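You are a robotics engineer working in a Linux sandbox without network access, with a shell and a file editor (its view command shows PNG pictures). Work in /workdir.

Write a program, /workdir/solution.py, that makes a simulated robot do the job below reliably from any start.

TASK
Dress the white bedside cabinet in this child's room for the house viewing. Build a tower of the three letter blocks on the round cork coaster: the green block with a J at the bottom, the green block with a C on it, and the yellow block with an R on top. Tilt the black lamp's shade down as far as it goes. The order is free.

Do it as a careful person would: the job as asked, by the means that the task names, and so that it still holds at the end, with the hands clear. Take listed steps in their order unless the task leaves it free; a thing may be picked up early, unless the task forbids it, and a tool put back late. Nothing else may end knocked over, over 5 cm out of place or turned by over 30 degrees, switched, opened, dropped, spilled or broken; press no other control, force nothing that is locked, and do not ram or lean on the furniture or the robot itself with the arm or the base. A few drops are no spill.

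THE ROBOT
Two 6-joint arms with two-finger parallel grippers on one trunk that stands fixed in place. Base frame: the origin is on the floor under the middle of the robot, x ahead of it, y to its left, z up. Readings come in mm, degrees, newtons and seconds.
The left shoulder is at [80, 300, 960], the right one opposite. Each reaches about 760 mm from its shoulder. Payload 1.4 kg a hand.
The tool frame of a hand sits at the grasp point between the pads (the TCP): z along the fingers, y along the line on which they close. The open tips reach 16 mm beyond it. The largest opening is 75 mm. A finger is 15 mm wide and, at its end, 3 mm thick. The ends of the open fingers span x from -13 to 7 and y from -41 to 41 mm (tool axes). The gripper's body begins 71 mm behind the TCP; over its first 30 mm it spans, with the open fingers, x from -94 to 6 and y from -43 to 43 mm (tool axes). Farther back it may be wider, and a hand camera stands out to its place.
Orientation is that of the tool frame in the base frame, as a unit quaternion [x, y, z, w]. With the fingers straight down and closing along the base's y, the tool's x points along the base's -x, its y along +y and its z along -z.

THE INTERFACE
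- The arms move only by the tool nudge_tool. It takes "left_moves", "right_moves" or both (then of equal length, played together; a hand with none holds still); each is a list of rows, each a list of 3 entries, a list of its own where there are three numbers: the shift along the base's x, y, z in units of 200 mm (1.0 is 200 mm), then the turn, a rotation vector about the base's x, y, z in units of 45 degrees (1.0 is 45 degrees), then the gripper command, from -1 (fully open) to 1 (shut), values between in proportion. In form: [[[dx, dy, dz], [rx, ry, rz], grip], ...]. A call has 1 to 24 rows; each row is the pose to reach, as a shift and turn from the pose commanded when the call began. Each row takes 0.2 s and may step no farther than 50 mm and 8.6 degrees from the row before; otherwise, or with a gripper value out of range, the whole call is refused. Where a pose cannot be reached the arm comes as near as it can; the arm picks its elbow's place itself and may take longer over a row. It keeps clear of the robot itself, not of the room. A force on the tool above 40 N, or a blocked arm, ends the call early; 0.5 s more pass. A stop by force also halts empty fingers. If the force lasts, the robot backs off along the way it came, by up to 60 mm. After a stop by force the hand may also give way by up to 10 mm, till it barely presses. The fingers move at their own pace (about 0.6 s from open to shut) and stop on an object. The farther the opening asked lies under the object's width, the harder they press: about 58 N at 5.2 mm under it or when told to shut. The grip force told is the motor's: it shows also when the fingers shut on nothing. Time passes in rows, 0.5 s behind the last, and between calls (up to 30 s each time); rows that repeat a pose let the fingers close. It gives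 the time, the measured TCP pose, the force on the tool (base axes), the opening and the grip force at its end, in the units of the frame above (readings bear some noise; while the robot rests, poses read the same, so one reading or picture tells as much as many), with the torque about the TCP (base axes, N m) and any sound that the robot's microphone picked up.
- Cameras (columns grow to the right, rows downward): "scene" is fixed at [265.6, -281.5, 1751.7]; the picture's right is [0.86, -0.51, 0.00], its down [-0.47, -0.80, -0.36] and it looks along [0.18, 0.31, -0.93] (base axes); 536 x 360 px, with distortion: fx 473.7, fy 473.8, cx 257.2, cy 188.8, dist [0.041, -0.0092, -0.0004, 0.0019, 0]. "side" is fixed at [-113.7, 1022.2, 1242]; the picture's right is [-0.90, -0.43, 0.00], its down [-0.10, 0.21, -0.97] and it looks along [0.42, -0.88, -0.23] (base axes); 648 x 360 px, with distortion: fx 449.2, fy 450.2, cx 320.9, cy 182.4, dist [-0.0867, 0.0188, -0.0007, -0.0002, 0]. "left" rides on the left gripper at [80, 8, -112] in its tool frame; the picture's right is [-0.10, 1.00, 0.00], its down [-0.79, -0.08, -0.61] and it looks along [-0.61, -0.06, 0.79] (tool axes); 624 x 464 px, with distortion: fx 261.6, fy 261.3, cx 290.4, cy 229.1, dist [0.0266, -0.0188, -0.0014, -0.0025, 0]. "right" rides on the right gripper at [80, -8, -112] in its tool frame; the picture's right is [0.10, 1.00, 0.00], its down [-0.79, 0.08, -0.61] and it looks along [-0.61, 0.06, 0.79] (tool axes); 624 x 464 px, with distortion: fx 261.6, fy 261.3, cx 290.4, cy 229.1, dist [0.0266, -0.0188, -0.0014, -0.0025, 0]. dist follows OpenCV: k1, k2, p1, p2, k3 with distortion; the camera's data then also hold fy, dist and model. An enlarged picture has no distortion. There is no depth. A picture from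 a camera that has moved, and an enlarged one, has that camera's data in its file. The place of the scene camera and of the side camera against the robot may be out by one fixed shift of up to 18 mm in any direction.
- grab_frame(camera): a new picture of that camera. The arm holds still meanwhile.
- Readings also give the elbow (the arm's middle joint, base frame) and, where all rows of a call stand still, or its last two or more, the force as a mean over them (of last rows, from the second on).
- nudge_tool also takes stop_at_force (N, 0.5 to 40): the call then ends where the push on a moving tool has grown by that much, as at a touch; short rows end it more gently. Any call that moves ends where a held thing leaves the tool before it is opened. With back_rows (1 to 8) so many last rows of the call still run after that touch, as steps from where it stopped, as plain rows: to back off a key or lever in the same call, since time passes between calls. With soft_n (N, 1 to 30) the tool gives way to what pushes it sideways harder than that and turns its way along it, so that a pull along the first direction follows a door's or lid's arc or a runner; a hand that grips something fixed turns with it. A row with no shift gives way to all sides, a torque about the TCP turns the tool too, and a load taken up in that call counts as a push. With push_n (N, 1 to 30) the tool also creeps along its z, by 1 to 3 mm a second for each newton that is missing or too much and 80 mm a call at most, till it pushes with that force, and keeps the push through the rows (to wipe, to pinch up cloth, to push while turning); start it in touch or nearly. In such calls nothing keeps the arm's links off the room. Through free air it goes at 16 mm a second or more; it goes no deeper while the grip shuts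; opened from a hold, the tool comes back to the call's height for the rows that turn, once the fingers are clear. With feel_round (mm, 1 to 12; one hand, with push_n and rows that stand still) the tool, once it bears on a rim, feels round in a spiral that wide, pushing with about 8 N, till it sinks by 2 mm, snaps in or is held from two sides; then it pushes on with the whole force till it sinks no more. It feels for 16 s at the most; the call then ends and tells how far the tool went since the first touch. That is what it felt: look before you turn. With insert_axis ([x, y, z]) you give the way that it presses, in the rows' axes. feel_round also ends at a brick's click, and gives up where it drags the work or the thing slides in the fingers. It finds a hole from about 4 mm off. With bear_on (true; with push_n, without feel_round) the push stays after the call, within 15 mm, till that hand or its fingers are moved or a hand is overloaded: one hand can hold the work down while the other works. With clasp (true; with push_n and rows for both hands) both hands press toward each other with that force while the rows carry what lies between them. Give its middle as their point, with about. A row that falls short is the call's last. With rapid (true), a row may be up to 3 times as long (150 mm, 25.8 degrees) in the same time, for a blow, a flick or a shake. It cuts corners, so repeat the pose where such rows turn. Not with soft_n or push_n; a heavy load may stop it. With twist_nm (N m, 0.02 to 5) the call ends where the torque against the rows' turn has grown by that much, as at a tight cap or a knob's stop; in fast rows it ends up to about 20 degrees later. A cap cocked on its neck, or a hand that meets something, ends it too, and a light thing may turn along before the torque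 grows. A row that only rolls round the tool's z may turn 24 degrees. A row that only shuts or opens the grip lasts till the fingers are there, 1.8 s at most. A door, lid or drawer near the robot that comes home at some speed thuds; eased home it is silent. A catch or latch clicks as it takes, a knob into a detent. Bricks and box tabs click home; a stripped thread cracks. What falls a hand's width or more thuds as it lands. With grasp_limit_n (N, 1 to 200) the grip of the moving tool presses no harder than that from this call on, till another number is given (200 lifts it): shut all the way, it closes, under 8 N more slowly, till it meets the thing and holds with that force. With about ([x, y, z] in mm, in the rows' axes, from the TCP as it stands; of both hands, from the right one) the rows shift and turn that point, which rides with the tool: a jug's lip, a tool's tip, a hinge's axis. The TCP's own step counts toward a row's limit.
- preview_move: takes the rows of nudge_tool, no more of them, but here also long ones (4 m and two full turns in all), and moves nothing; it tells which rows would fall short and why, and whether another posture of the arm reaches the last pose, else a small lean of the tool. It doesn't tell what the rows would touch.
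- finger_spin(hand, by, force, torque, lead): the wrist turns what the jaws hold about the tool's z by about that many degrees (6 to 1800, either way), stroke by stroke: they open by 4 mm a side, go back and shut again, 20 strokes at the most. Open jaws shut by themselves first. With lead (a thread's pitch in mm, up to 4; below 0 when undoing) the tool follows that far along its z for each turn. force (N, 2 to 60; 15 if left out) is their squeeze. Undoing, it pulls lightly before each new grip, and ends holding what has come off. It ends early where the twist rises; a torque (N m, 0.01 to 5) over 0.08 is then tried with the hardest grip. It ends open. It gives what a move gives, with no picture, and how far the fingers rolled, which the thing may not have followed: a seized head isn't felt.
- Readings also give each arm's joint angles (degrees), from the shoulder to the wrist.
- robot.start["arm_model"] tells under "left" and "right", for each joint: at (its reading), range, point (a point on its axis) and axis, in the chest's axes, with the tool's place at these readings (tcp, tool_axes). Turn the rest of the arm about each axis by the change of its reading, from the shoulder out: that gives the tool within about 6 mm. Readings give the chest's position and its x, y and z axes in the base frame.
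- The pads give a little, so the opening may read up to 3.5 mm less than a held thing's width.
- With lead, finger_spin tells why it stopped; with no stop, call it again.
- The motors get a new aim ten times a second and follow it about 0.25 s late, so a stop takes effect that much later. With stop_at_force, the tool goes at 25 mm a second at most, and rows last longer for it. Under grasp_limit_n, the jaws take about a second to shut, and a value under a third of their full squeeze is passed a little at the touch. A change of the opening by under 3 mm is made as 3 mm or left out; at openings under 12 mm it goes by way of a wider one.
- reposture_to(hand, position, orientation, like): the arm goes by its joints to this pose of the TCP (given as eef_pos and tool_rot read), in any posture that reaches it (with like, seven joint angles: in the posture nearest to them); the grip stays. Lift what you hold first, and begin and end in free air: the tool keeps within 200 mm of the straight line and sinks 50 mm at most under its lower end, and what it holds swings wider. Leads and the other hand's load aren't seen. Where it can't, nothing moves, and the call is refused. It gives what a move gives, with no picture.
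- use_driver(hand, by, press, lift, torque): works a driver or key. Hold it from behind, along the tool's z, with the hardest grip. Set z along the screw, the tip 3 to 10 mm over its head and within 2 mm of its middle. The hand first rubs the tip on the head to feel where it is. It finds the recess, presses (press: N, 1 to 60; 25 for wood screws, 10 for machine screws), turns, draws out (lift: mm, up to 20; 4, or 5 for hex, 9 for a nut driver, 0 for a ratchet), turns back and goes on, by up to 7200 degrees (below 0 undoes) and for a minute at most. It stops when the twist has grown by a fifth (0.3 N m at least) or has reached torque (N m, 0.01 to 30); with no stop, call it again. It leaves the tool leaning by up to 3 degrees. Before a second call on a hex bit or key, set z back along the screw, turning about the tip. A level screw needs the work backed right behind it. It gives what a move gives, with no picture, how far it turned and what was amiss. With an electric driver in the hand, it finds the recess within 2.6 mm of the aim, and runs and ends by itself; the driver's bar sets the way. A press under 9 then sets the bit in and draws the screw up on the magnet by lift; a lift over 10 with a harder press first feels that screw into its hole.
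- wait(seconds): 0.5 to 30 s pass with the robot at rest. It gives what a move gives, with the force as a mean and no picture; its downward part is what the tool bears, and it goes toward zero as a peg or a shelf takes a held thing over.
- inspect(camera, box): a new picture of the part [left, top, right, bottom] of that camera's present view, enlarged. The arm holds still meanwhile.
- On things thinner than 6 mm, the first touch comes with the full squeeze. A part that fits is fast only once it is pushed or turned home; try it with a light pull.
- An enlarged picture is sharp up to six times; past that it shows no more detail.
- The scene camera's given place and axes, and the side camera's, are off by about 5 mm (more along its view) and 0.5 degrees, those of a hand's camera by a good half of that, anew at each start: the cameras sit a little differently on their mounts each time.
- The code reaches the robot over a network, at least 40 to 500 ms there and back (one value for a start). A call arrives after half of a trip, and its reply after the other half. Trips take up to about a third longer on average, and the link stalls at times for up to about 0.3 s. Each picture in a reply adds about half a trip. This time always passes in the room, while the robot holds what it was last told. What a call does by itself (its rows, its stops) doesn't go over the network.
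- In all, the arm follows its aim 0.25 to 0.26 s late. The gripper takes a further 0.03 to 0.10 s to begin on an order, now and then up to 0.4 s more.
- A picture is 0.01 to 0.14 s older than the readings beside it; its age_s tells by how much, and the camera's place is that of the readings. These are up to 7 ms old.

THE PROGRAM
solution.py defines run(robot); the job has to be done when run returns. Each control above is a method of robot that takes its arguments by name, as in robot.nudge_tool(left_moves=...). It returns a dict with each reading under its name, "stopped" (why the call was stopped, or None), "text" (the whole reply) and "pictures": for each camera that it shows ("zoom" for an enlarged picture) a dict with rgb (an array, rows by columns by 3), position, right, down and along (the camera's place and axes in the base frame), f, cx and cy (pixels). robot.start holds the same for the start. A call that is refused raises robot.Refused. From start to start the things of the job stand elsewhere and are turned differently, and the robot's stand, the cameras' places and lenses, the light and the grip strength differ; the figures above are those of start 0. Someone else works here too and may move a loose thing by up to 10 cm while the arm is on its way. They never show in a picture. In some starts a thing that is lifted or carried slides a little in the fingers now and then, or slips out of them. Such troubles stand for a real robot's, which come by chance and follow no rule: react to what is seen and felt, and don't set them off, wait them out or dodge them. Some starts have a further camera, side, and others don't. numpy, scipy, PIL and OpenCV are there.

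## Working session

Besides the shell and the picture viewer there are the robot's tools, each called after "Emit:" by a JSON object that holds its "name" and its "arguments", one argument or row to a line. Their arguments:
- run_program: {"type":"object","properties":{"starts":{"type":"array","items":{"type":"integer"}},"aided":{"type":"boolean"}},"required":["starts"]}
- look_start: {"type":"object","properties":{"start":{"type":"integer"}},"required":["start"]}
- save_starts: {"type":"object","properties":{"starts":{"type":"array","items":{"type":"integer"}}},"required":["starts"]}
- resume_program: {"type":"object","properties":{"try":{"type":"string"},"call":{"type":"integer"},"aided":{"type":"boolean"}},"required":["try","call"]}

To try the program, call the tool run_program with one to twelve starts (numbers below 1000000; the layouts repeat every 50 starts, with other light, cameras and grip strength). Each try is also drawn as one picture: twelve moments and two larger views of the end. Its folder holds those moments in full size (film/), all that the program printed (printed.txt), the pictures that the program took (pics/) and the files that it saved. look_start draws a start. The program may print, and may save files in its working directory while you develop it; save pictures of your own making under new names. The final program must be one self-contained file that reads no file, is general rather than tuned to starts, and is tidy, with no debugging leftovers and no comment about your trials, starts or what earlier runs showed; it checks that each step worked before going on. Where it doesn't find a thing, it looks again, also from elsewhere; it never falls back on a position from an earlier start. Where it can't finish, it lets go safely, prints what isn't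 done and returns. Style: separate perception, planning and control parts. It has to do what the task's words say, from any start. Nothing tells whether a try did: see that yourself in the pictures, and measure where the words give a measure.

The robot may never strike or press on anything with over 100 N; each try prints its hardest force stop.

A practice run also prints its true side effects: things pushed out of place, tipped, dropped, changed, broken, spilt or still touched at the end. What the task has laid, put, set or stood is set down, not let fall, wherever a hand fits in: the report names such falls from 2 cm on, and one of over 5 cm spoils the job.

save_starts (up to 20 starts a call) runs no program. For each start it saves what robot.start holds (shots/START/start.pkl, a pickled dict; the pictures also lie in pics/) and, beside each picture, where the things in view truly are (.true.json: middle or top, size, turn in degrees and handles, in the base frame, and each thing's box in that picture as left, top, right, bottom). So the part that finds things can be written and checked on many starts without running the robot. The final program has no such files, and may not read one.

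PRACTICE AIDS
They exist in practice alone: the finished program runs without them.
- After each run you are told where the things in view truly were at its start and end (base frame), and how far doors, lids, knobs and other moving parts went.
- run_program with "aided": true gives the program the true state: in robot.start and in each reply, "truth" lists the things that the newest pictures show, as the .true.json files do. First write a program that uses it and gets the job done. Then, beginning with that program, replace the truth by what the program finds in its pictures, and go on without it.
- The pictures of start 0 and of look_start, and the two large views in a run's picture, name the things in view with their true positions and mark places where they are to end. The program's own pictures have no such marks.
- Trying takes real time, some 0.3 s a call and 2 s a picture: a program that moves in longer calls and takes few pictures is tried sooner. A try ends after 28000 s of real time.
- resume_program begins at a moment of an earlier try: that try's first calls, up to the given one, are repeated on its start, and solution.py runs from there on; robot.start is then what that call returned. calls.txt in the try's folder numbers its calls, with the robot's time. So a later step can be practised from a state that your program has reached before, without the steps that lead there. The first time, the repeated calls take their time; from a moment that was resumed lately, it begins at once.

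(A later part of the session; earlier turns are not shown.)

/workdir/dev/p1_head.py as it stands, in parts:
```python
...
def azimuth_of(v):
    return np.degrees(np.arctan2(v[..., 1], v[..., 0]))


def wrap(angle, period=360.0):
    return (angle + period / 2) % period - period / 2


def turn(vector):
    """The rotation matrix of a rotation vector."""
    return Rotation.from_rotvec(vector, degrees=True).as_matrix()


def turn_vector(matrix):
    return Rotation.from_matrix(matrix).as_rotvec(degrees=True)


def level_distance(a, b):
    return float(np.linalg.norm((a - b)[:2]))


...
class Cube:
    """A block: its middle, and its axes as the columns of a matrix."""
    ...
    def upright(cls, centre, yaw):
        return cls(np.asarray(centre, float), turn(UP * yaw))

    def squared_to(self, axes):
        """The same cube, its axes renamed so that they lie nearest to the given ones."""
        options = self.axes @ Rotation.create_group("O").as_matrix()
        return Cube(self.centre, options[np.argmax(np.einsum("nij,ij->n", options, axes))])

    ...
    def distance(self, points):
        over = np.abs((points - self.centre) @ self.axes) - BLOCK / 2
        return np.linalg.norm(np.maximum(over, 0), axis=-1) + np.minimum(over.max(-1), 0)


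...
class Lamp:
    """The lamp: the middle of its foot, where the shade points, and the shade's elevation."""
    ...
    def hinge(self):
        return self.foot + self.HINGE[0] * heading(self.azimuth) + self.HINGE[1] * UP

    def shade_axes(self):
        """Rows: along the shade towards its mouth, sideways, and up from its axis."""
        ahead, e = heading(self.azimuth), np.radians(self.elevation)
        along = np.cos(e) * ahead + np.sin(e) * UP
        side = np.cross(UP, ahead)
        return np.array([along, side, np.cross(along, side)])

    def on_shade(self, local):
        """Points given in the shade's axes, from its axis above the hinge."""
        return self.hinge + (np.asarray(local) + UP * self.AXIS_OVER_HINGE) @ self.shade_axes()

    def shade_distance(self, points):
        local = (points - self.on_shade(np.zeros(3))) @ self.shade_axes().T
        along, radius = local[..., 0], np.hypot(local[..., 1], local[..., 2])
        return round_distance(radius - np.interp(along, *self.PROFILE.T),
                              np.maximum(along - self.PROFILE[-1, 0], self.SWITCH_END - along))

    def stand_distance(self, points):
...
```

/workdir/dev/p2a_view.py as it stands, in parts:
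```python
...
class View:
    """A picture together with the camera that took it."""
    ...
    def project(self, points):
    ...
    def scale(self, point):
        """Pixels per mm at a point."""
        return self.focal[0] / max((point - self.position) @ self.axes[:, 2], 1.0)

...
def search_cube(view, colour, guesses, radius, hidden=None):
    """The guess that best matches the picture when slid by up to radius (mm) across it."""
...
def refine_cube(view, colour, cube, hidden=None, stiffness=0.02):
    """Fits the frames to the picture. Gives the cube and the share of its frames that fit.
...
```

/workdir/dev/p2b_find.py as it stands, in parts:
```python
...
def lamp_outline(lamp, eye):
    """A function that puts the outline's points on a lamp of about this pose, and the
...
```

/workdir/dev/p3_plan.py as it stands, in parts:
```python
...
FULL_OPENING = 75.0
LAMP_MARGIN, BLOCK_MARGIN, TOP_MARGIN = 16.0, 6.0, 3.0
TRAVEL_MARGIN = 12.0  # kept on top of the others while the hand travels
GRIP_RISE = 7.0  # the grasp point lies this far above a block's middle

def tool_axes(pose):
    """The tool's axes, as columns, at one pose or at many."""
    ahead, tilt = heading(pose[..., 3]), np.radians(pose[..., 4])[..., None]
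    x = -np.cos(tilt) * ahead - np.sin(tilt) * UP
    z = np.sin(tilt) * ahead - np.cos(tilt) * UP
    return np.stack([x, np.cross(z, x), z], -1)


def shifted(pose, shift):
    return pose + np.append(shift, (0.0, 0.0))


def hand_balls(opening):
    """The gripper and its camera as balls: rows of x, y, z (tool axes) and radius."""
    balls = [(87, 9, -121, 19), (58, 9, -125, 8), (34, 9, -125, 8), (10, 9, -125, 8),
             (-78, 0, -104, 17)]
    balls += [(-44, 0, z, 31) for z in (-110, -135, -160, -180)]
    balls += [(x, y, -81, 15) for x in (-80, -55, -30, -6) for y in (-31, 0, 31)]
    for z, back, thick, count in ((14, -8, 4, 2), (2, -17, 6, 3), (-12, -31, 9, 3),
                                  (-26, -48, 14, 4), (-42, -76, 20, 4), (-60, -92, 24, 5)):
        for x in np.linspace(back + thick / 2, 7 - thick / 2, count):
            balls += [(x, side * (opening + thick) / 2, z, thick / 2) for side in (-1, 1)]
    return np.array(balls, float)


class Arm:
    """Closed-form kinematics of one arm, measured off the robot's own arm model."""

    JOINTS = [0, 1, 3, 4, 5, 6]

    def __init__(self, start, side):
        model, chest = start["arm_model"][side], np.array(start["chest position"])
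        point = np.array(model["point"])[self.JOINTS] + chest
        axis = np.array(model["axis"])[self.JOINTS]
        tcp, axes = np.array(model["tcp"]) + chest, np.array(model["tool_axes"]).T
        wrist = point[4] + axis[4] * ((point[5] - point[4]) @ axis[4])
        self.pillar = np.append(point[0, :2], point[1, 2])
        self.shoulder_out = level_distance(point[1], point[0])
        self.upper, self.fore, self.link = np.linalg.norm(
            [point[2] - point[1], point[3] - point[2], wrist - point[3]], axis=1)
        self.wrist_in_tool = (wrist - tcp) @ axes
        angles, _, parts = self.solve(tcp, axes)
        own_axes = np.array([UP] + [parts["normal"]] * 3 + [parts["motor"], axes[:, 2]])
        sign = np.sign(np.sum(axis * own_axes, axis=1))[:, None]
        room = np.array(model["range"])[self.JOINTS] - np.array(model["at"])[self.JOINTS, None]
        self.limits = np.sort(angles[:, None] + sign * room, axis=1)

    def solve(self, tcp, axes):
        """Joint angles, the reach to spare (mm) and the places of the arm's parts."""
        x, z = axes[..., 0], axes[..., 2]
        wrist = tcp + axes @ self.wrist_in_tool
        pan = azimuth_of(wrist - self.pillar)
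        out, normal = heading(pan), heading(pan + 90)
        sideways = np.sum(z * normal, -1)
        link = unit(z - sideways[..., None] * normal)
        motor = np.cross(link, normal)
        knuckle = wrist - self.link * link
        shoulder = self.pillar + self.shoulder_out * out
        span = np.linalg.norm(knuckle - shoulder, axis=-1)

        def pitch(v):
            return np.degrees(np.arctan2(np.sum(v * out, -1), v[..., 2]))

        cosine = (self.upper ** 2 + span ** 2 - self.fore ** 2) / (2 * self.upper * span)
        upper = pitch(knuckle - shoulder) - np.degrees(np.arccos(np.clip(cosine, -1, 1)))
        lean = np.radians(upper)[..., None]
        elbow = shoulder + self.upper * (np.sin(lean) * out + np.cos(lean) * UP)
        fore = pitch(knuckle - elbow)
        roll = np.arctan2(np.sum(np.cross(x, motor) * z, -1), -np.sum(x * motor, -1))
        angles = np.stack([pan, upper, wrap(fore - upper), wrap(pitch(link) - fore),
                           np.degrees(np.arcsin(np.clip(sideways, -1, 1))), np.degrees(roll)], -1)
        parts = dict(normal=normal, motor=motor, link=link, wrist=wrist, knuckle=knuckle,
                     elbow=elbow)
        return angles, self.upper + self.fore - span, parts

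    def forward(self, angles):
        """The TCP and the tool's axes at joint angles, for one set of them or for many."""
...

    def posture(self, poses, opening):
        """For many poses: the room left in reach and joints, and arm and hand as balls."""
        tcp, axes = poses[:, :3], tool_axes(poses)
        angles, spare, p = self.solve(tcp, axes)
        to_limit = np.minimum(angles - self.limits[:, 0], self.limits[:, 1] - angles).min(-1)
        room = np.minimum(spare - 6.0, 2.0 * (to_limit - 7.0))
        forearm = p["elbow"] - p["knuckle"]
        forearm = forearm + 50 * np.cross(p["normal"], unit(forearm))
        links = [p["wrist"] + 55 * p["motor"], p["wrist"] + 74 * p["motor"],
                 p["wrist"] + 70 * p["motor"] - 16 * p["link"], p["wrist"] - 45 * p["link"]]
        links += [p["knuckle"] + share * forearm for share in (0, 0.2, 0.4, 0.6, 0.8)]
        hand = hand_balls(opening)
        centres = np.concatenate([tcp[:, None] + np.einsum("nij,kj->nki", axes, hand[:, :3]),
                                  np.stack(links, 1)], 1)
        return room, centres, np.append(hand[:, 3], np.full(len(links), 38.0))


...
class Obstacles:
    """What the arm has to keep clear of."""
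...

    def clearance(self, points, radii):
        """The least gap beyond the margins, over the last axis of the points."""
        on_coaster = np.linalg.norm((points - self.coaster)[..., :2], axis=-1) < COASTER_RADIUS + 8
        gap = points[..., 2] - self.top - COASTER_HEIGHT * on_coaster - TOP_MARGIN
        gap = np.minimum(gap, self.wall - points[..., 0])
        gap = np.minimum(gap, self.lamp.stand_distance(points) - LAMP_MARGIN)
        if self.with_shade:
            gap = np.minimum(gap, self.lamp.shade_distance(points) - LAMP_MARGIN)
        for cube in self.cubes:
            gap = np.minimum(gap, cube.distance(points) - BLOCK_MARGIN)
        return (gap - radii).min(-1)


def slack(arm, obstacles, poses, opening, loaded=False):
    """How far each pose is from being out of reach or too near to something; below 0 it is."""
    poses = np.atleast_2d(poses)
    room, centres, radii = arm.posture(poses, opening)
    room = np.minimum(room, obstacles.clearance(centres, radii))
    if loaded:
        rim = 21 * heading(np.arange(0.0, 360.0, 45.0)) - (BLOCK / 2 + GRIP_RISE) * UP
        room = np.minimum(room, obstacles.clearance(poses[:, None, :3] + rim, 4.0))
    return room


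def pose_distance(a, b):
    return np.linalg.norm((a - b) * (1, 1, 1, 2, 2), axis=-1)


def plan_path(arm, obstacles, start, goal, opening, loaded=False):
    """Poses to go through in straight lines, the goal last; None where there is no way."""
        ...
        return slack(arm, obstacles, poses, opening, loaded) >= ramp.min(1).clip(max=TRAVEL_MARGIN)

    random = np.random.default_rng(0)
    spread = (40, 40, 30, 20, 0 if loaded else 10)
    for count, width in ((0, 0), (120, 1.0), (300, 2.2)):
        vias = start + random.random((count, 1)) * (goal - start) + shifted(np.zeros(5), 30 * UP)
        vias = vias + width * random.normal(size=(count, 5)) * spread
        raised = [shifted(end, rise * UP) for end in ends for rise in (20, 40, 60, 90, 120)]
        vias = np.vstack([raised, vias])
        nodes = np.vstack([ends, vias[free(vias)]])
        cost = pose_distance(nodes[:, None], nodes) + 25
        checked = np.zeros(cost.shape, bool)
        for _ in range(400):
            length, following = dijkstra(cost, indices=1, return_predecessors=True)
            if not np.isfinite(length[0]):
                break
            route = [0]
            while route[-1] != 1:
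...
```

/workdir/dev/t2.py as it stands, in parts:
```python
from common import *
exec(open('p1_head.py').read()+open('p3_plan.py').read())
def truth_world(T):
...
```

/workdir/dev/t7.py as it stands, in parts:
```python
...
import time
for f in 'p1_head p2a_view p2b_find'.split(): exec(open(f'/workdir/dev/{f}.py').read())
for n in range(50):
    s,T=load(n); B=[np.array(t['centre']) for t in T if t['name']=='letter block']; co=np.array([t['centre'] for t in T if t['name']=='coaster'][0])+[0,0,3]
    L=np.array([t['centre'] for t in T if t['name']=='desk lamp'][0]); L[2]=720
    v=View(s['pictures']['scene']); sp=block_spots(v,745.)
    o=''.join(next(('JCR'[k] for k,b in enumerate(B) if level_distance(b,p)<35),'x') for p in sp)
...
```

```bash
cd /workdir/dev; python3 - <<'E'
s=open('p3_plan.py').read()
a=s.index('class Arm:'); b=s.index('    def solve(')
s=s[:a]+'''class Arm:
    """Closed-form kinematics of one arm, measured off the robot's own arm model.

    The joints are truly some degrees from where they are read, and the fixed camera that
    places the things is shifted. Sightings by the hand's camera calibrate both."""

    JOINTS = [0, 1, 3, 4, 5, 6]

    def __init__(self, start, side):
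        model, chest = start["arm_model"][side], np.array(start["chest position"])
        point = np.array(model["point"])[self.JOINTS] + chest
        axis = np.array(model["axis"])[self.JOINTS]
        tcp, axes = np.array(model["tcp"]) + chest, np.array(model["tool_axes"]).T
        wrist = point[4] + axis[4] * ((point[5] - point[4]) @ axis[4])
        self.pillar = np.append(point[0, :2], point[1, 2])
        self.shoulder_out = level_distance(point[1], point[0])
        self.upper, self.fore, self.link = np.linalg.norm(
            [point[2] - point[1], point[3] - point[2], wrist - point[3]], axis=1)
        self.wrist_in_tool = (wrist - tcp) @ axes
        angles, _, parts = self.solve(tcp, axes)
        own_axes = np.array([UP] + [parts["normal"]] * 3 + [parts["motor"], axes[:, 2]])
        sign = np.sign(np.sum(axis * own_axes, axis=1))[:, None]
        room = np.array(model["range"])[self.JOINTS] - np.array(model["at"])[self.JOINTS, None]
        self.limits = np.sort(angles[:, None] + sign * room, axis=1)
        self.offsets, self.shift, self.sightings = np.zeros(6), np.zeros(3), []

'''+s[b:]
a=s.index('    def posture(');b=s.index('        forearm = p["elbow"]')
s=s[:a]+'''    def true_place(self, tcp, axes):
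        """Where the tool is when it reads so."""
        tcp, axes = self.forward(self.solve(tcp, axes)[0] + self.offsets)
        return tcp + self.shift, axes

    def read_place(self, tcp, axes):
        """What the tool reads when it is there."""
        return self.forward(self.solve(tcp - self.shift, axes)[0] - self.offsets)

    def calibrate(self, reading, seen, known, weights):
        """Takes in that, at a reading, a cube seen at one place truly has another.
        The weights tell how well its x, y, z and its turn about each are known."""
        tcp, axes = self.true_place(*reading)
        local = Cube((seen.centre - tcp) @ axes, axes.T @ seen.squared_to(known.axes).axes)
        self.sightings.append((self.solve(*reading)[0], local, known, np.array(weights, float)))

        def residual(x):
            rows = [x[:6] / 3.0, x[6:] / 14.0]
            for index, (angles, local, known, weights) in enumerate(self.sightings[-12:][::-1]):
                tcp, axes = self.forward(angles + x[:6])
                miss = np.append(tcp + x[6:] + axes @ local.centre - known.centre,
                                 turn_vector(axes @ local.axes @ known.axes.T))
                rows.append(weights * miss / np.repeat((3.5, 1.0) if index else (0.2, 0.35), 3))
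            return np.concatenate(rows)

        x = least_squares(residual, np.append(self.offsets, self.shift)).x
        self.offsets, self.shift = x[:6], x[6:]

    def posture(self, poses, opening):
        """For many poses: the room left in reach and joints, and arm and hand as balls."""
        tcp, axes = poses[:, :3], tool_axes(poses)
        angles, spare, p = self.solve(tcp - self.shift, axes)
        read = angles - self.offsets
        to_limit = np.minimum(read - self.limits[:, 0], self.limits[:, 1] - read).min(-1)
        room = np.minimum(spare - 2.0, np.minimum(1.5 * (read[:, 2] - 13.0), 2.0 * (to_limit - 5.0)))
'''+s[b:]
s=s.replace("np.stack(links, 1)], 1)","np.stack(links, 1) + self.shift], 1)")
s=s.replace("(87, 9, -121, 19)","(87, 9, -121, 14)").replace("GRIP_RISE = 7.0","GRIP_RISE = 8.0")
a=s.index('    def clearance(');b=s.index('def slack(')
s=s[:a]+'''    def clearance(self, points, radii):
        """The least gap beyond the margins, over the last axis of the points. The gap over
        the top counts double: its height is well known, and the fingers work close to it."""
        on_coaster = np.linalg.norm((points - self.coaster)[..., :2], axis=-1) < COASTER_RADIUS + 8
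        height = points[..., 2] - self.top - COASTER_HEIGHT * on_coaster
        gaps = [2 * (height - TOP_MARGIN) - radii, self.wall - points[..., 0],
                self.lamp.stand_distance(points) - LAMP_MARGIN]
        gaps += [cube.distance(points) - BLOCK_MARGIN for cube in self.cubes]
        if self.with_shade:
            gaps.append(self.lamp.shade_distance(points) - LAMP_MARGIN)
        return (np.min(gaps, axis=0) - radii).min(-1)


'''+s[b:]
s=s.replace("        vias = np.vstack([raised, vias])\n","        vias = np.vstack([raised, vias[vias[:, 2] > ends[:, 2].min()]])\n")
open('p3_plan.py','w').write(s)
E
cat > p3b_choose.py <<'E'
# ---- Tilting the shade: the shut fingers press on its back and follow it round the hinge.

def pressing_pose(lamp, aim):
    """The pose at which the shut fingers, aimed by azimuth and tilt, touch the shade's back.
    The lower the shade, the nearer to its mouth they touch, so that their drag helps."""
    along = np.interp(lamp.elevation, (-60.0, 5.0), (102.0, 84.0))
    axes, fingers = tool_axes(np.append(np.zeros(3), aim)), hand_balls(0.0)[-42:]
    tcp = lamp.on_shade((along, 0.0, np.interp(along, *Lamp.PROFILE.T) + 20)) - axes @ (5, 0, 14)
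    for _ in range(4):
        gap = (lamp.shade_distance(tcp + fingers[:, :3] @ axes.T) - fingers[:, 3]).min()
        tcp = tcp - gap * lamp.shade_axes()[2]
    return np.append(tcp, aim)


def pressing_aim(arm, obstacles, lowest):
    """The hand's azimuth and tilt that suit the whole way down, or None."""
    lamp, around = obstacles.lamp, replace(obstacles, with_shade=False)
    stages = [replace(lamp, elevation=e) for e in np.linspace(lamp.elevation, lowest, 6)]
    best, found = -np.inf, None
    for askew in np.arange(-60.0, 61.0, 10.0):
        for tilt in (60.0, 68.0, 76.0, 84.0):
            aim = (wrap(lamp.azimuth + 180 + askew), tilt)
            poses = np.array([pressing_pose(stage, aim) for stage in stages])
            ready = shifted(poses[0], STAND_OFF * lamp.shade_axes()[2])
            room = min(slack(arm, around, poses, 0.0).min(), slack(arm, obstacles, ready, 0.0)[0])
            score = min(room, 20.0) - 0.3 * abs(askew) - 0.3 * abs(tilt - 68)
            if room >= 0 and score > best:
                best, found = score, aim
    return found


E
sed -i 's/^GRIP_RISE = 8.0.*/&\nSTAND_OFF = 30.0  # how far from the shade the fingers wait/' p3_plan.py
cat > p4_control.py <<'E'
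# ======================================================================================
# Control
# ======================================================================================

class Trouble(Exception):
    """A step did not go as planned; the things have to be looked over again."""


class Hand:
    """Moves one hand to true poses, through its calibrated arm."""

    ROW_SHIFT, ROW_TURN, MOST_ROWS = 200.0, 45.0, 22

    def __init__(self, robot, side):
        self.robot, self.side, self.arm = robot, side, Arm(robot.start, side)
        self.take_in(robot.start)
        self.asked_opening = FULL_OPENING
        camera, (tcp, axes) = View(robot.start["pictures"][side]), self.reading
        self.mount = (camera.position - tcp) @ axes, axes.T @ camera.axes

    def take_in(self, reply):
        self.reading = (np.array(reply[f"{self.side}_eef_pos"], float),
                        Rotation.from_quat(reply[f"{self.side}_tool_rot"]).as_matrix())
        self.opening = float(reply[f"{self.side}_opening"])
        self.force = np.array(reply[f"{self.side}_contact_force"], float)

    @property
    def place(self):
        return self.arm.true_place(*self.reading)

    @property
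    def pose(self):
        tcp, axes = self.place
        pan = azimuth_of(tcp - self.arm.pillar)
        azimuth = pan + wrap(azimuth_of(axes[:, 1]) - 90 - pan)
        return np.append(tcp, (azimuth, np.degrees(np.arctan2(-axes[2, 0], -axes[2, 2]))))

    def put_camera(self, view):
        """Moves a view of this hand's camera to where the camera truly is."""
        tcp, axes = self.place
        view.position, view.axes = tcp + axes @ self.mount[0], axes @ self.mount[1]
        return view

    def take_in_picture(self, view):
        """Takes the hand's reading from a fresh picture of its camera."""
        axes = view.axes @ self.mount[1].T
        self.reading = view.position - axes @ self.mount[0], axes
        return self.put_camera(view)

    def send(self, shifts, turns, **options):
        grip = float(1 - 2 * self.asked_opening / FULL_OPENING)
        rows = [[(shift / self.ROW_SHIFT).tolist(), (vector / self.ROW_TURN).tolist(), grip]
                for shift, vector in zip(shifts, turns)]
        reply = self.robot.nudge_tool(**{f"{self.side}_moves": rows}, **options)
        self.take_in(reply)
        return reply["stopped"]

    def follow(self, poses, skews=None, **options):
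        """Goes through poses, a row each. Tells why it was stopped, if it was."""
        aims = tool_axes(poses) if skews is None else turn(skews) @ tool_axes(poses)
        tcps, axes = self.arm.read_place(poses[:, :3], aims)
        return self.send(tcps - self.reading[0], turn_vector(axes @ self.reading[1].T), **options)

    def move(self, goal, step=25.0, **options):
        """Goes straight to a pose, easing in and out. Tells why it was stopped, if it was."""
        for _ in range(8):
            start = self.pose
            skew = turn_vector(self.place[1] @ tool_axes(start).T)
            turning = np.abs(goal - start)[3:].sum() + np.linalg.norm(skew)
            rows = 1.4 * max(np.linalg.norm((goal - start)[:3]) / step, turning / 6.5) + 1
            part = min(1.0, (self.MOST_ROWS - 1) / rows)
            time = np.linspace(0, 1, int(np.ceil(rows * part)) + 1)[1:]
            share = part * np.append(time - 0.3 * np.sin(2 * np.pi * time) / (2 * np.pi), 1.0)[:, None]
            stopped = self.follow(start + share * (goal - start), (1 - share) * skew, **options)
            if stopped or part == 1.0:
                return stopped
        return "the arm does not get there"

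    def settle(self, goal, within, step=25.0, **options):
        """Goes to a pose, and makes up for what the joints' friction has held back."""
        for _ in range(4):
            stopped = self.move(goal, step, **options)
            if stopped or pose_distance(self.pose, goal) <= within:
                break
        return stopped

    def set_opening(self, opening):
        self.asked_opening = opening
        return self.send(np.zeros((3, 3)), np.zeros((3, 3)))


class Eyes:
    """Takes pictures with the fixed cameras and with the camera of the working hand."""

    def __init__(self, robot, hand):
        self.robot, self.hand = robot, hand
        self.lenses = {name: View(picture) for name, picture in robot.start["pictures"].items()}

    def camera(self, name):
        """A camera as it stands now, to tell what it would show."""
        lens = self.lenses[name]
        return self.hand.put_camera(lens) if name == self.hand.side else lens

    def _view(self, name, picture):
        return self.hand.take_in_picture(View(picture)) if name == self.hand.side else View(picture)

    def look(self, name):
        return self._view(name, self.robot.grab_frame(camera=name)["pictures"][name])

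    def zoom(self, name, points, margin):
        """An enlarged picture of points with a margin (mm) round them."""
        lens, points = self.camera(name), np.atleast_2d(points)
        pixels = lens.project(points)
        half = np.ptp(pixels, axis=0) / 2 + margin * lens.scale(points.mean(0))
        half = np.clip(half, lens.size / 12, lens.size / 2)
        middle = np.clip((pixels.max(0) + pixels.min(0)) / 2, half, lens.size - half)
        box = np.rint(np.append(middle - half, middle + half)).astype(int).tolist()
        return self._view(name, self.robot.inspect(camera=name, box=box)["pictures"]["zoom"])


E
cat > ../solution.py <<'E'
import sys, pickle, time; sys.path.insert(0,'/workdir/dev')
for f in 'p1_head p2a_view p2b_find p3_plan p3b_choose p4_control'.split(): exec(open(f'/workdir/dev/{f}.py').read())
def truth_world(T):
    g=lambda nm:[t for t in T if t['name']==nm and 'centre' in t]
    l=g('desk lamp')[0]; c=g('coaster')[0]
    lamp=Lamp(np.array(l['centre'][:2]+[720.]),l['yaw']+180,5.2)
    B=[Cube.upright(b['centre'],b['yaw']) for b in g('letter block')]
    return lamp,np.array(c['centre'][:2]+[726.]),B
def run(robot):
    sys.stdout=open('out.txt','w'); np.set_printoptions(precision=1,suppress=True)
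    s=robot.start; lamp,co,B=truth_world(s['truth']); h=Hand(robot,'left'); eyes=Eyes(robot,h); log=[]
    r=Hand(robot,'right'); r.move(shifted(r.pose,(-70,-100,40)))
    ob=Obstacles(720,lamp.foot[0]+165,co,lamp,B)
    v=eyes.zoom('left',B[0].centre,65)
    c,q=refine_cube(v,'green',search_cube(v,'green',[Cube.upright(B[0].centre,y) for y in range(0,90,5)],45))
    print('cal',q,c.centre-B[0].centre)
    if q>.5: h.arm.calibrate(h.reading,c,B[0],np.ones(6)); print(h.arm.offsets,h.arm.shift)
    aim=pressing_aim(h.arm,ob,-62); print('aim',aim)
    def snap(tag):
        lens=eyes.camera('scene'); pts=lamp_outline(lamp,lens.position)[0](lamp); u=lens.project(pts)
        box=np.clip([u.min(0)-12,u.max(0)+12],0,lens.size).astype(int).ravel().tolist()
        rep=robot.inspect(camera='scene',box=box); T=robot.grab_frame(camera='scene')['truth']
        sh=[t for t in T if t['name']=='lamp shade'][0]; l=[t for t in T if t['name']=='desk lamp'][0]
        print('   ',tag,'now',sh['now'],'piv',sh['pivot'],l['centre'],l['yaw'],l['tilt']); log.append((tag,rep['pictures']['zoom'],T))
    snap('start')
    h.set_opening(0)
    ready=shifted(pressing_pose(lamp,aim),STAND_OFF*lamp.shade_axes()[2])
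    for p in plan_path(h.arm,ob,h.pose,ready,0): print(h.settle(p,3),p,h.pose-p)
    e0=18
    for e in (5,-5,-15,-30,-45,-50,-54,-58,-62,-66,-70):
        P=np.array([pressing_pose(replace(lamp,elevation=x),aim) for x in np.linspace(e0,e,int((e0-e)/2)+2)[1:]]); e0=e
        st=h.follow(P); L=replace(lamp,elevation=e)
        print(e,st,'lag',L.shade_axes()@(h.pose-P[-1])[:3],'F',L.shade_axes()@h.force)
        if e<=-15: snap(e)
    h.move(shifted(h.pose,50*L.shade_axes()[2]+[0,30,0])); snap('end')
    pickle.dump(log,open('log.pkl','wb'))
E
```

```text
(no output)
```

Emit:
{"name": "run_program", "arguments": {
  "starts": [0,28],
  "aided": true
}}

```text
start 0: the program ran to its end; ended at 59 s after 45 calls; force stops 0; side effects: none; picture: runs/008_start0/film.png
truly, at the start (base frame, mm): letter block middle [434.0, 170.0, 737.0], turned 178.0 degrees; coaster top [529.0, 49.0, 726.0], turned -19.0 degrees; letter block middle [556.0, 186.0, 737.0], turned -46.0 degrees; letter block middle [403.0, -147.0, 737.0], turned -125.0 degrees; lamp shade middle [547.0, -100.0, 1045.0], turned to 33.0 degrees (shut -30.0, open 35.0); desk lamp middle [560.0, -195.0, 871.0], turned -82.0 degrees; lamp switch middle [559.0, -191.0, 1037.0], turned to 90.0 degrees (shut 0.0, open 90.0); coaster middle [529.0, 49.0, 723.0], turned -19.0 degrees
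truly, at the end (base frame, mm): letter block middle [434.0, 170.0, 737.0], turned 178.0 degrees; coaster top [529.0, 49.0, 726.0], turned -19.0 degrees; letter block middle [556.0, 186.0, 737.0], turned -46.0 degrees; letter block middle [403.0, -147.0, 737.0], turned -125.0 degrees; lamp shade middle [553.0, -123.0, 984.0], turned to -30.0 degrees (shut -30.0, open 35.0); coaster middle [529.0, 49.0, 723.0], turned -19.0 degrees; lamp switch middle [560.0, -172.0, 1063.0], turned to 90.0 degrees (shut 0.0, open 90.0); desk lamp middle [566.0, -215.0, 871.0], turned -82.0 degrees
truly, parts that move: lamp shade turns from -30 (shut) to 35 (open) degrees: 33 at the start, -30 to 33 on the way, -30 at the end; lamp switch turns from 0 (shut) to 90 (open) degrees: 90 at the start, 90 to 90 on the way, 90 at the end

start 28: the program ran to its end; ended at 42 s after 41 calls; force stops 0; side effects: none; picture: runs/008_start28/film.png
truly, at the start (base frame, mm): letter block middle [448.0, 114.0, 737.0], turned 37.0 degrees; coaster top [633.0, 0.0, 726.0], turned 179.0 degrees; letter block middle [672.0, 148.0, 737.0], turned -19.0 degrees; letter block middle [484.0, -123.0, 737.0], turned 127.0 degrees; lamp shade middle [597.0, -150.0, 1045.0], turned to 33.0 degrees (shut -30.0, open 35.0); desk lamp middle [610.0, -245.0, 871.0], turned -82.0 degrees; lamp switch middle [609.0, -241.0, 1037.0], turned to 90.0 degrees (shut 0.0, open 90.0); coaster middle [633.0, 0.0, 723.0], turned 179.0 degrees
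truly, at the end (base frame, mm): letter block middle [448.0, 114.0, 737.0], turned 37.0 degrees; coaster top [633.0, 0.0, 726.0], turned 179.0 degrees; letter block middle [672.0, 148.0, 737.0], turned -19.0 degrees; letter block middle [484.0, -123.0, 737.0], turned 127.0 degrees; lamp shade middle [597.0, -152.0, 984.0], turned to -30.0 degrees (shut -30.0, open 35.0); coaster middle [633.0, 0.0, 723.0], turned 179.0 degrees; lamp switch middle [604.0, -201.0, 1063.0], turned to 90.0 degrees (shut 0.0, open 90.0); desk lamp middle [610.0, -245.0, 871.0], turned -82.0 degrees
truly, parts that move: lamp shade turns from -30 (shut) to 35 (open) degrees: 33 at the start, -30 to 33 on the way, -30 at the end; lamp switch turns from 0 (shut) to 90 (open) degrees: 90 at the start, 90 to 90 on the way, 90 at the end
```

```bash
cd /workdir; cat runs/008_start*/out.txt
```

```text
cal 1.0 [-8.1 -3.5  3.3]
[ 0.1 -0.7 -0.  -1.8  0.3  0.1] [-7.1  0.8 -7. ]
aim (np.float64(-82.0), 84.0)
    start now 33.0 piv [554.0, -150.0, 1017.0] [560.0, -195.0, 871.0] -82.0 0
None [ 472.1  -40.5 1151.3  -73.3   73.1] [-0.4 -0.  -1.9 -0.  -0.3]
None [ 541.6  -63.9 1142.1  -82.    84. ] [-0.   0.6  1.4 -0.3  0.2]
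5 None lag [-4.8 -2.  -5.8] F [-4.2 -5.7  2.5]
-5 None lag [-1.3  0.1  1.8] F [-4.4 -6.   2.6]
-15 None lag [ 0.2 -1.7  6.3] F [-5.2 -7.3  2.1]
    -15 now 16.4 piv [554.0, -150.0, 1017.0] [560.0, -195.0, 871.0] -82.0 0
-30 None lag [ 0.6 -2.1  3. ] F [-2.4 -3.4  1.2]
    -30 now -0.7 piv [554.0, -150.0, 1017.0] [560.0, -195.0, 871.0] -82.0 0
-45 None lag [-5.  -0.2  7.7] F [-2.7 -0.2  3.2]
    -45 now -12.7 piv [554.0, -150.0, 1017.0] [560.0, -195.0, 871.0] -82.0 0
-50 None lag [ 1.2 -1.2  1. ] F [-2.2 -0.2  1.6]
    -50 now -21.6 piv [554.0, -150.0, 1017.0] [560.0, -195.0, 871.0] -82.0 0
-54 None lag [ 1.6 -0.3  1.7] F [-0.9 -0.3  3.6]
    -54 now -25.4 piv [554.0, -150.0, 1017.0] [560.0, -195.0, 871.0] -82.0 0
-58 None lag [ 1.4 -0.4  0.2] F [-0.1  3.4  5.1]
    -58 now -30.0 piv [554.0, -150.0, 1017.0] [560.0, -195.0, 871.0] -82.0 0
-62 None lag [-5.5 -2.4  6.1] F [-2.2  1.6  7.4]
    -62 now -30.0 piv [554.0, -151.0, 1017.0] [560.0, -195.0, 871.0] -82.0 0
-66 None lag [-11.4  -9.5  11.1] F [-2.7  4.9 10.7]
    -66 now -30.0 piv [558.0, -151.0, 1017.0] [563.0, -196.0, 871.0] -84.0 0
-70 None lag [-23.3  -4.8   0.3] F [-5.9  2.4  9.4]
    -70 now -30.0 piv [560.0, -171.0, 1017.0] [566.0, -215.0, 871.0] -82.0 0
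    end now -30.0 piv [560.0, -171.0, 1017.0] [566.0, -215.0, 871.0] -82.0 0
cal 0.8333333333333334 [-14.8   2.5   2.6]
[ 0.5 -0.5  0.  -1.5 -0.1 -2.2] [-5.7 -5.5 -6.2]
aim (np.float64(-52.0), 84.0)
    start now 33.0 piv [604.0, -200.0, 1017.0] [610.0, -245.0, 871.0] -82.0 0
None [ 510.8  -88.  1149.9  -46.3   73.1] [ 1.   0.3  1.9 -0.2  0.1]
None [ 585.2 -116.5 1140.7  -52.    84. ] [ 0.8 -0.6  2.1 -0.2  0.4]
5 None lag [-6.  -1.5 -5.3] F [-5.6 -3.7  3. ]
-5 None lag [-2.   0.2  7.7] F [-6.2 -6.4  3.7]
-15 None lag [-3.8 -0.  11.3] F [-4.4 -4.8  1. ]
    -15 now 19.5 piv [604.0, -200.0, 1017.0] [610.0, -245.0, 871.0] -82.0 0
-30 None lag [ 5.4 -5.9  1.2] F [-0.7  1.2  0.8]
    -30 now -1.2 piv [604.0, -200.0, 1017.0] [610.0, -245.0, 871.0] -82.0 0
-45 None lag [-7.4 -0.9 10.6] F [-2.6  0.2  3.1]
    -45 now -9.4 piv [604.0, -200.0, 1017.0] [610.0, -245.0, 871.0] -82.0 0
-50 None lag [ 3.7 -0.9 -2.7] F [-2.1  0.8  2.3]
    -50 now -21.8 piv [604.0, -200.0, 1017.0] [610.0, -245.0, 871.0] -82.0 0
-54 None lag [ 2.  -0.6  1. ] F [-1.7  2.2  3.1]
    -54 now -23.7 piv [604.0, -200.0, 1017.0] [610.0, -245.0, 871.0] -82.0 0
-58 None lag [ 5.  -1.9  0. ] F [-0.8  0.4  4. ]
    -58 now -28.3 piv [604.0, -200.0, 1017.0] [610.0, -245.0, 871.0] -82.0 0
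-62 None lag [-1.9 -2.2  2.9] F [-0.   2.1  4.8]
    -62 now -30.0 piv [604.0, -200.0, 1017.0] [610.0, -245.0, 871.0] -82.0 0
-66 None lag [-6.  -7.2  8. ] F [-1.1  2.6  6.3]
    -66 now -30.0 piv [604.0, -200.0, 1017.0] [610.0, -245.0, 871.0] -82.0 0
-70 None lag [-15.1 -11.3  11.4] F [-2.4  3.3  9.2]
    -70 now -30.0 piv [604.0, -201.0, 1017.0] [610.0, -245.0, 871.0] -82.0 0
    end now -30.0 piv [604.0, -200.0, 1017.0] [610.0, -245.0, 871.0] -82.0 0
```

```bash
cd /workdir; ls; ls dev; cat dev/p1_head.py
```

```text
dev
pics
runs
shots
solution.py
start0
view
__pycache__
common.py
mini.py
p1_head.py
p2a_view.py
p2b_find.py
p3_plan.py
p3b_choose.py
p4_control.py
t1.py
t2.py
t3.py
t4.py
t5.py
t6.py
t7.py
"""Builds the J-C-R block tower on the cork coaster and tilts the lamp's shade down.

Parts: models of the things, perception, planning, control, and the job itself.
Lengths are in mm and angles in degrees; places are in the robot's base frame.
"""
from dataclasses import dataclass, field, replace

import cv2
import numpy as np
from scipy.ndimage import gaussian_filter1d, map_coordinates
from scipy.optimize import least_squares
from scipy.sparse.csgraph import dijkstra
from scipy.spatial.transform import Rotation

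UP = np.array([0.0, 0.0, 1.0])


def unit(v):
    return v / np.maximum(np.linalg.norm(v, axis=-1, keepdims=True), 1e-9)


def heading(azimuth):
    """The level unit vector at an azimuth."""
    a = np.radians(azimuth)
    return np.stack([np.cos(a), np.sin(a), np.zeros_like(a)], -1)


def azimuth_of(v):
    return np.degrees(np.arctan2(v[..., 1], v[..., 0]))


def wrap(angle, period=360.0):
    return (angle + period / 2) % period - period / 2


def turn(vector):
    """The rotation matrix of a rotation vector."""
    return Rotation.from_rotvec(vector, degrees=True).as_matrix()


def turn_vector(matrix):
    return Rotation.from_matrix(matrix).as_rotvec(degrees=True)


def level_distance(a, b):
    return float(np.linalg.norm((a - b)[:2]))


# ======================================================================================
# Models of the things
# ======================================================================================

TOWER = ("J", "C", "R")
COLOUR = {"J": "green", "C": "green", "R": "yellow"}
BLOCK = 34.0
COASTER_RADIUS, COASTER_HEIGHT = 50.0, 6.0


@dataclass
class Cube:
    """A block: its middle, and its axes as the columns of a matrix."""
    centre: np.ndarray
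    axes: np.ndarray

    @classmethod
    def upright(cls, centre, yaw):
        return cls(np.asarray(centre, float), turn(UP * yaw))

    def squared_to(self, axes):
        """The same cube, its axes renamed so that they lie nearest to the given ones."""
        options = self.axes @ Rotation.create_group("O").as_matrix()
        return Cube(self.centre, options[np.argmax(np.einsum("nij,ij->n", options, axes))])

    @property
    def yaw(self):
        return float(azimuth_of(self.squared_to(np.eye(3)).axes[:, 0]))

    @property
    def lean(self):
        return float(np.degrees(np.arccos(min(1.0, np.abs(self.axes[2]).max()))))

    def corners(self):
        signs = np.array([[x, y, z] for x in (-1, 1) for y in (-1, 1) for z in (-1, 1)])
        return self.centre + signs @ self.axes.T * BLOCK / 2

    def distance(self, points):
        over = np.abs((points - self.centre) @ self.axes) - BLOCK / 2
        return np.linalg.norm(np.maximum(over, 0), axis=-1) + np.minimum(over.max(-1), 0)


def round_distance(radial, axial):
    """Distance to a round body from how far a point lies beyond its side and its ends."""
    outside = np.hypot(np.maximum(radial, 0), np.maximum(axial, 0))
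    return outside + np.minimum(np.maximum(radial, axial), 0)


@dataclass
class Lamp:
    """The lamp: the middle of its foot, where the shade points, and the shade's elevation."""
    foot: np.ndarray
    azimuth: float
    elevation: float

    FOOT_RADIUS, FOOT_HEIGHT = 74.0, 22.0
    HINGE = (45.4, 297.0)  # ahead of the foot's middle, and above it
    STEM = ((-32, 20), (-32, 130), (-24, 195), (-2, 250), (45, 297))
    STEM_RADIUS = 12.0
    AXIS_OVER_HINGE = 23.6
    PROFILE = np.array([(-28, 22), (22, 23.5), (28, 27), (44, 41), (72, 49), (100, 54), (125, 57)])
    SWITCH_END = -48.0

    @property
    def hinge(self):
        return self.foot + self.HINGE[0] * heading(self.azimuth) + self.HINGE[1] * UP

    def shade_axes(self):
        """Rows: along the shade towards its mouth, sideways, and up from its axis."""
        ahead, e = heading(self.azimuth), np.radians(self.elevation)
        along = np.cos(e) * ahead + np.sin(e) * UP
        side = np.cross(UP, ahead)
        return np.array([along, side, np.cross(along, side)])

    def on_shade(self, local):
        """Points given in the shade's axes, from its axis above the hinge."""
        return self.hinge + (np.asarray(local) + UP * self.AXIS_OVER_HINGE) @ self.shade_axes()

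    def shade_distance(self, points):
        local = (points - self.on_shade(np.zeros(3))) @ self.shade_axes().T
        along, radius = local[..., 0], np.hypot(local[..., 1], local[..., 2])
        return round_distance(radius - np.interp(along, *self.PROFILE.T),
                              np.maximum(along - self.PROFILE[-1, 0], self.SWITCH_END - along))

    def stand_distance(self, points):
        d = points - self.foot
        foot = round_distance(np.hypot(d[..., 0], d[..., 1]) - self.FOOT_RADIUS,
                              d[..., 2] - self.FOOT_HEIGHT)
        ahead, height = np.array(self.STEM, float).T
        off_stem = d - np.interp(d[..., 2], height, ahead)[..., None] * heading(self.azimuth)
        stem = round_distance(np.hypot(off_stem[..., 0], off_stem[..., 1]) - self.STEM_RADIUS,
                              d[..., 2] - height[-1])
        return np.minimum(foot, stem)
```

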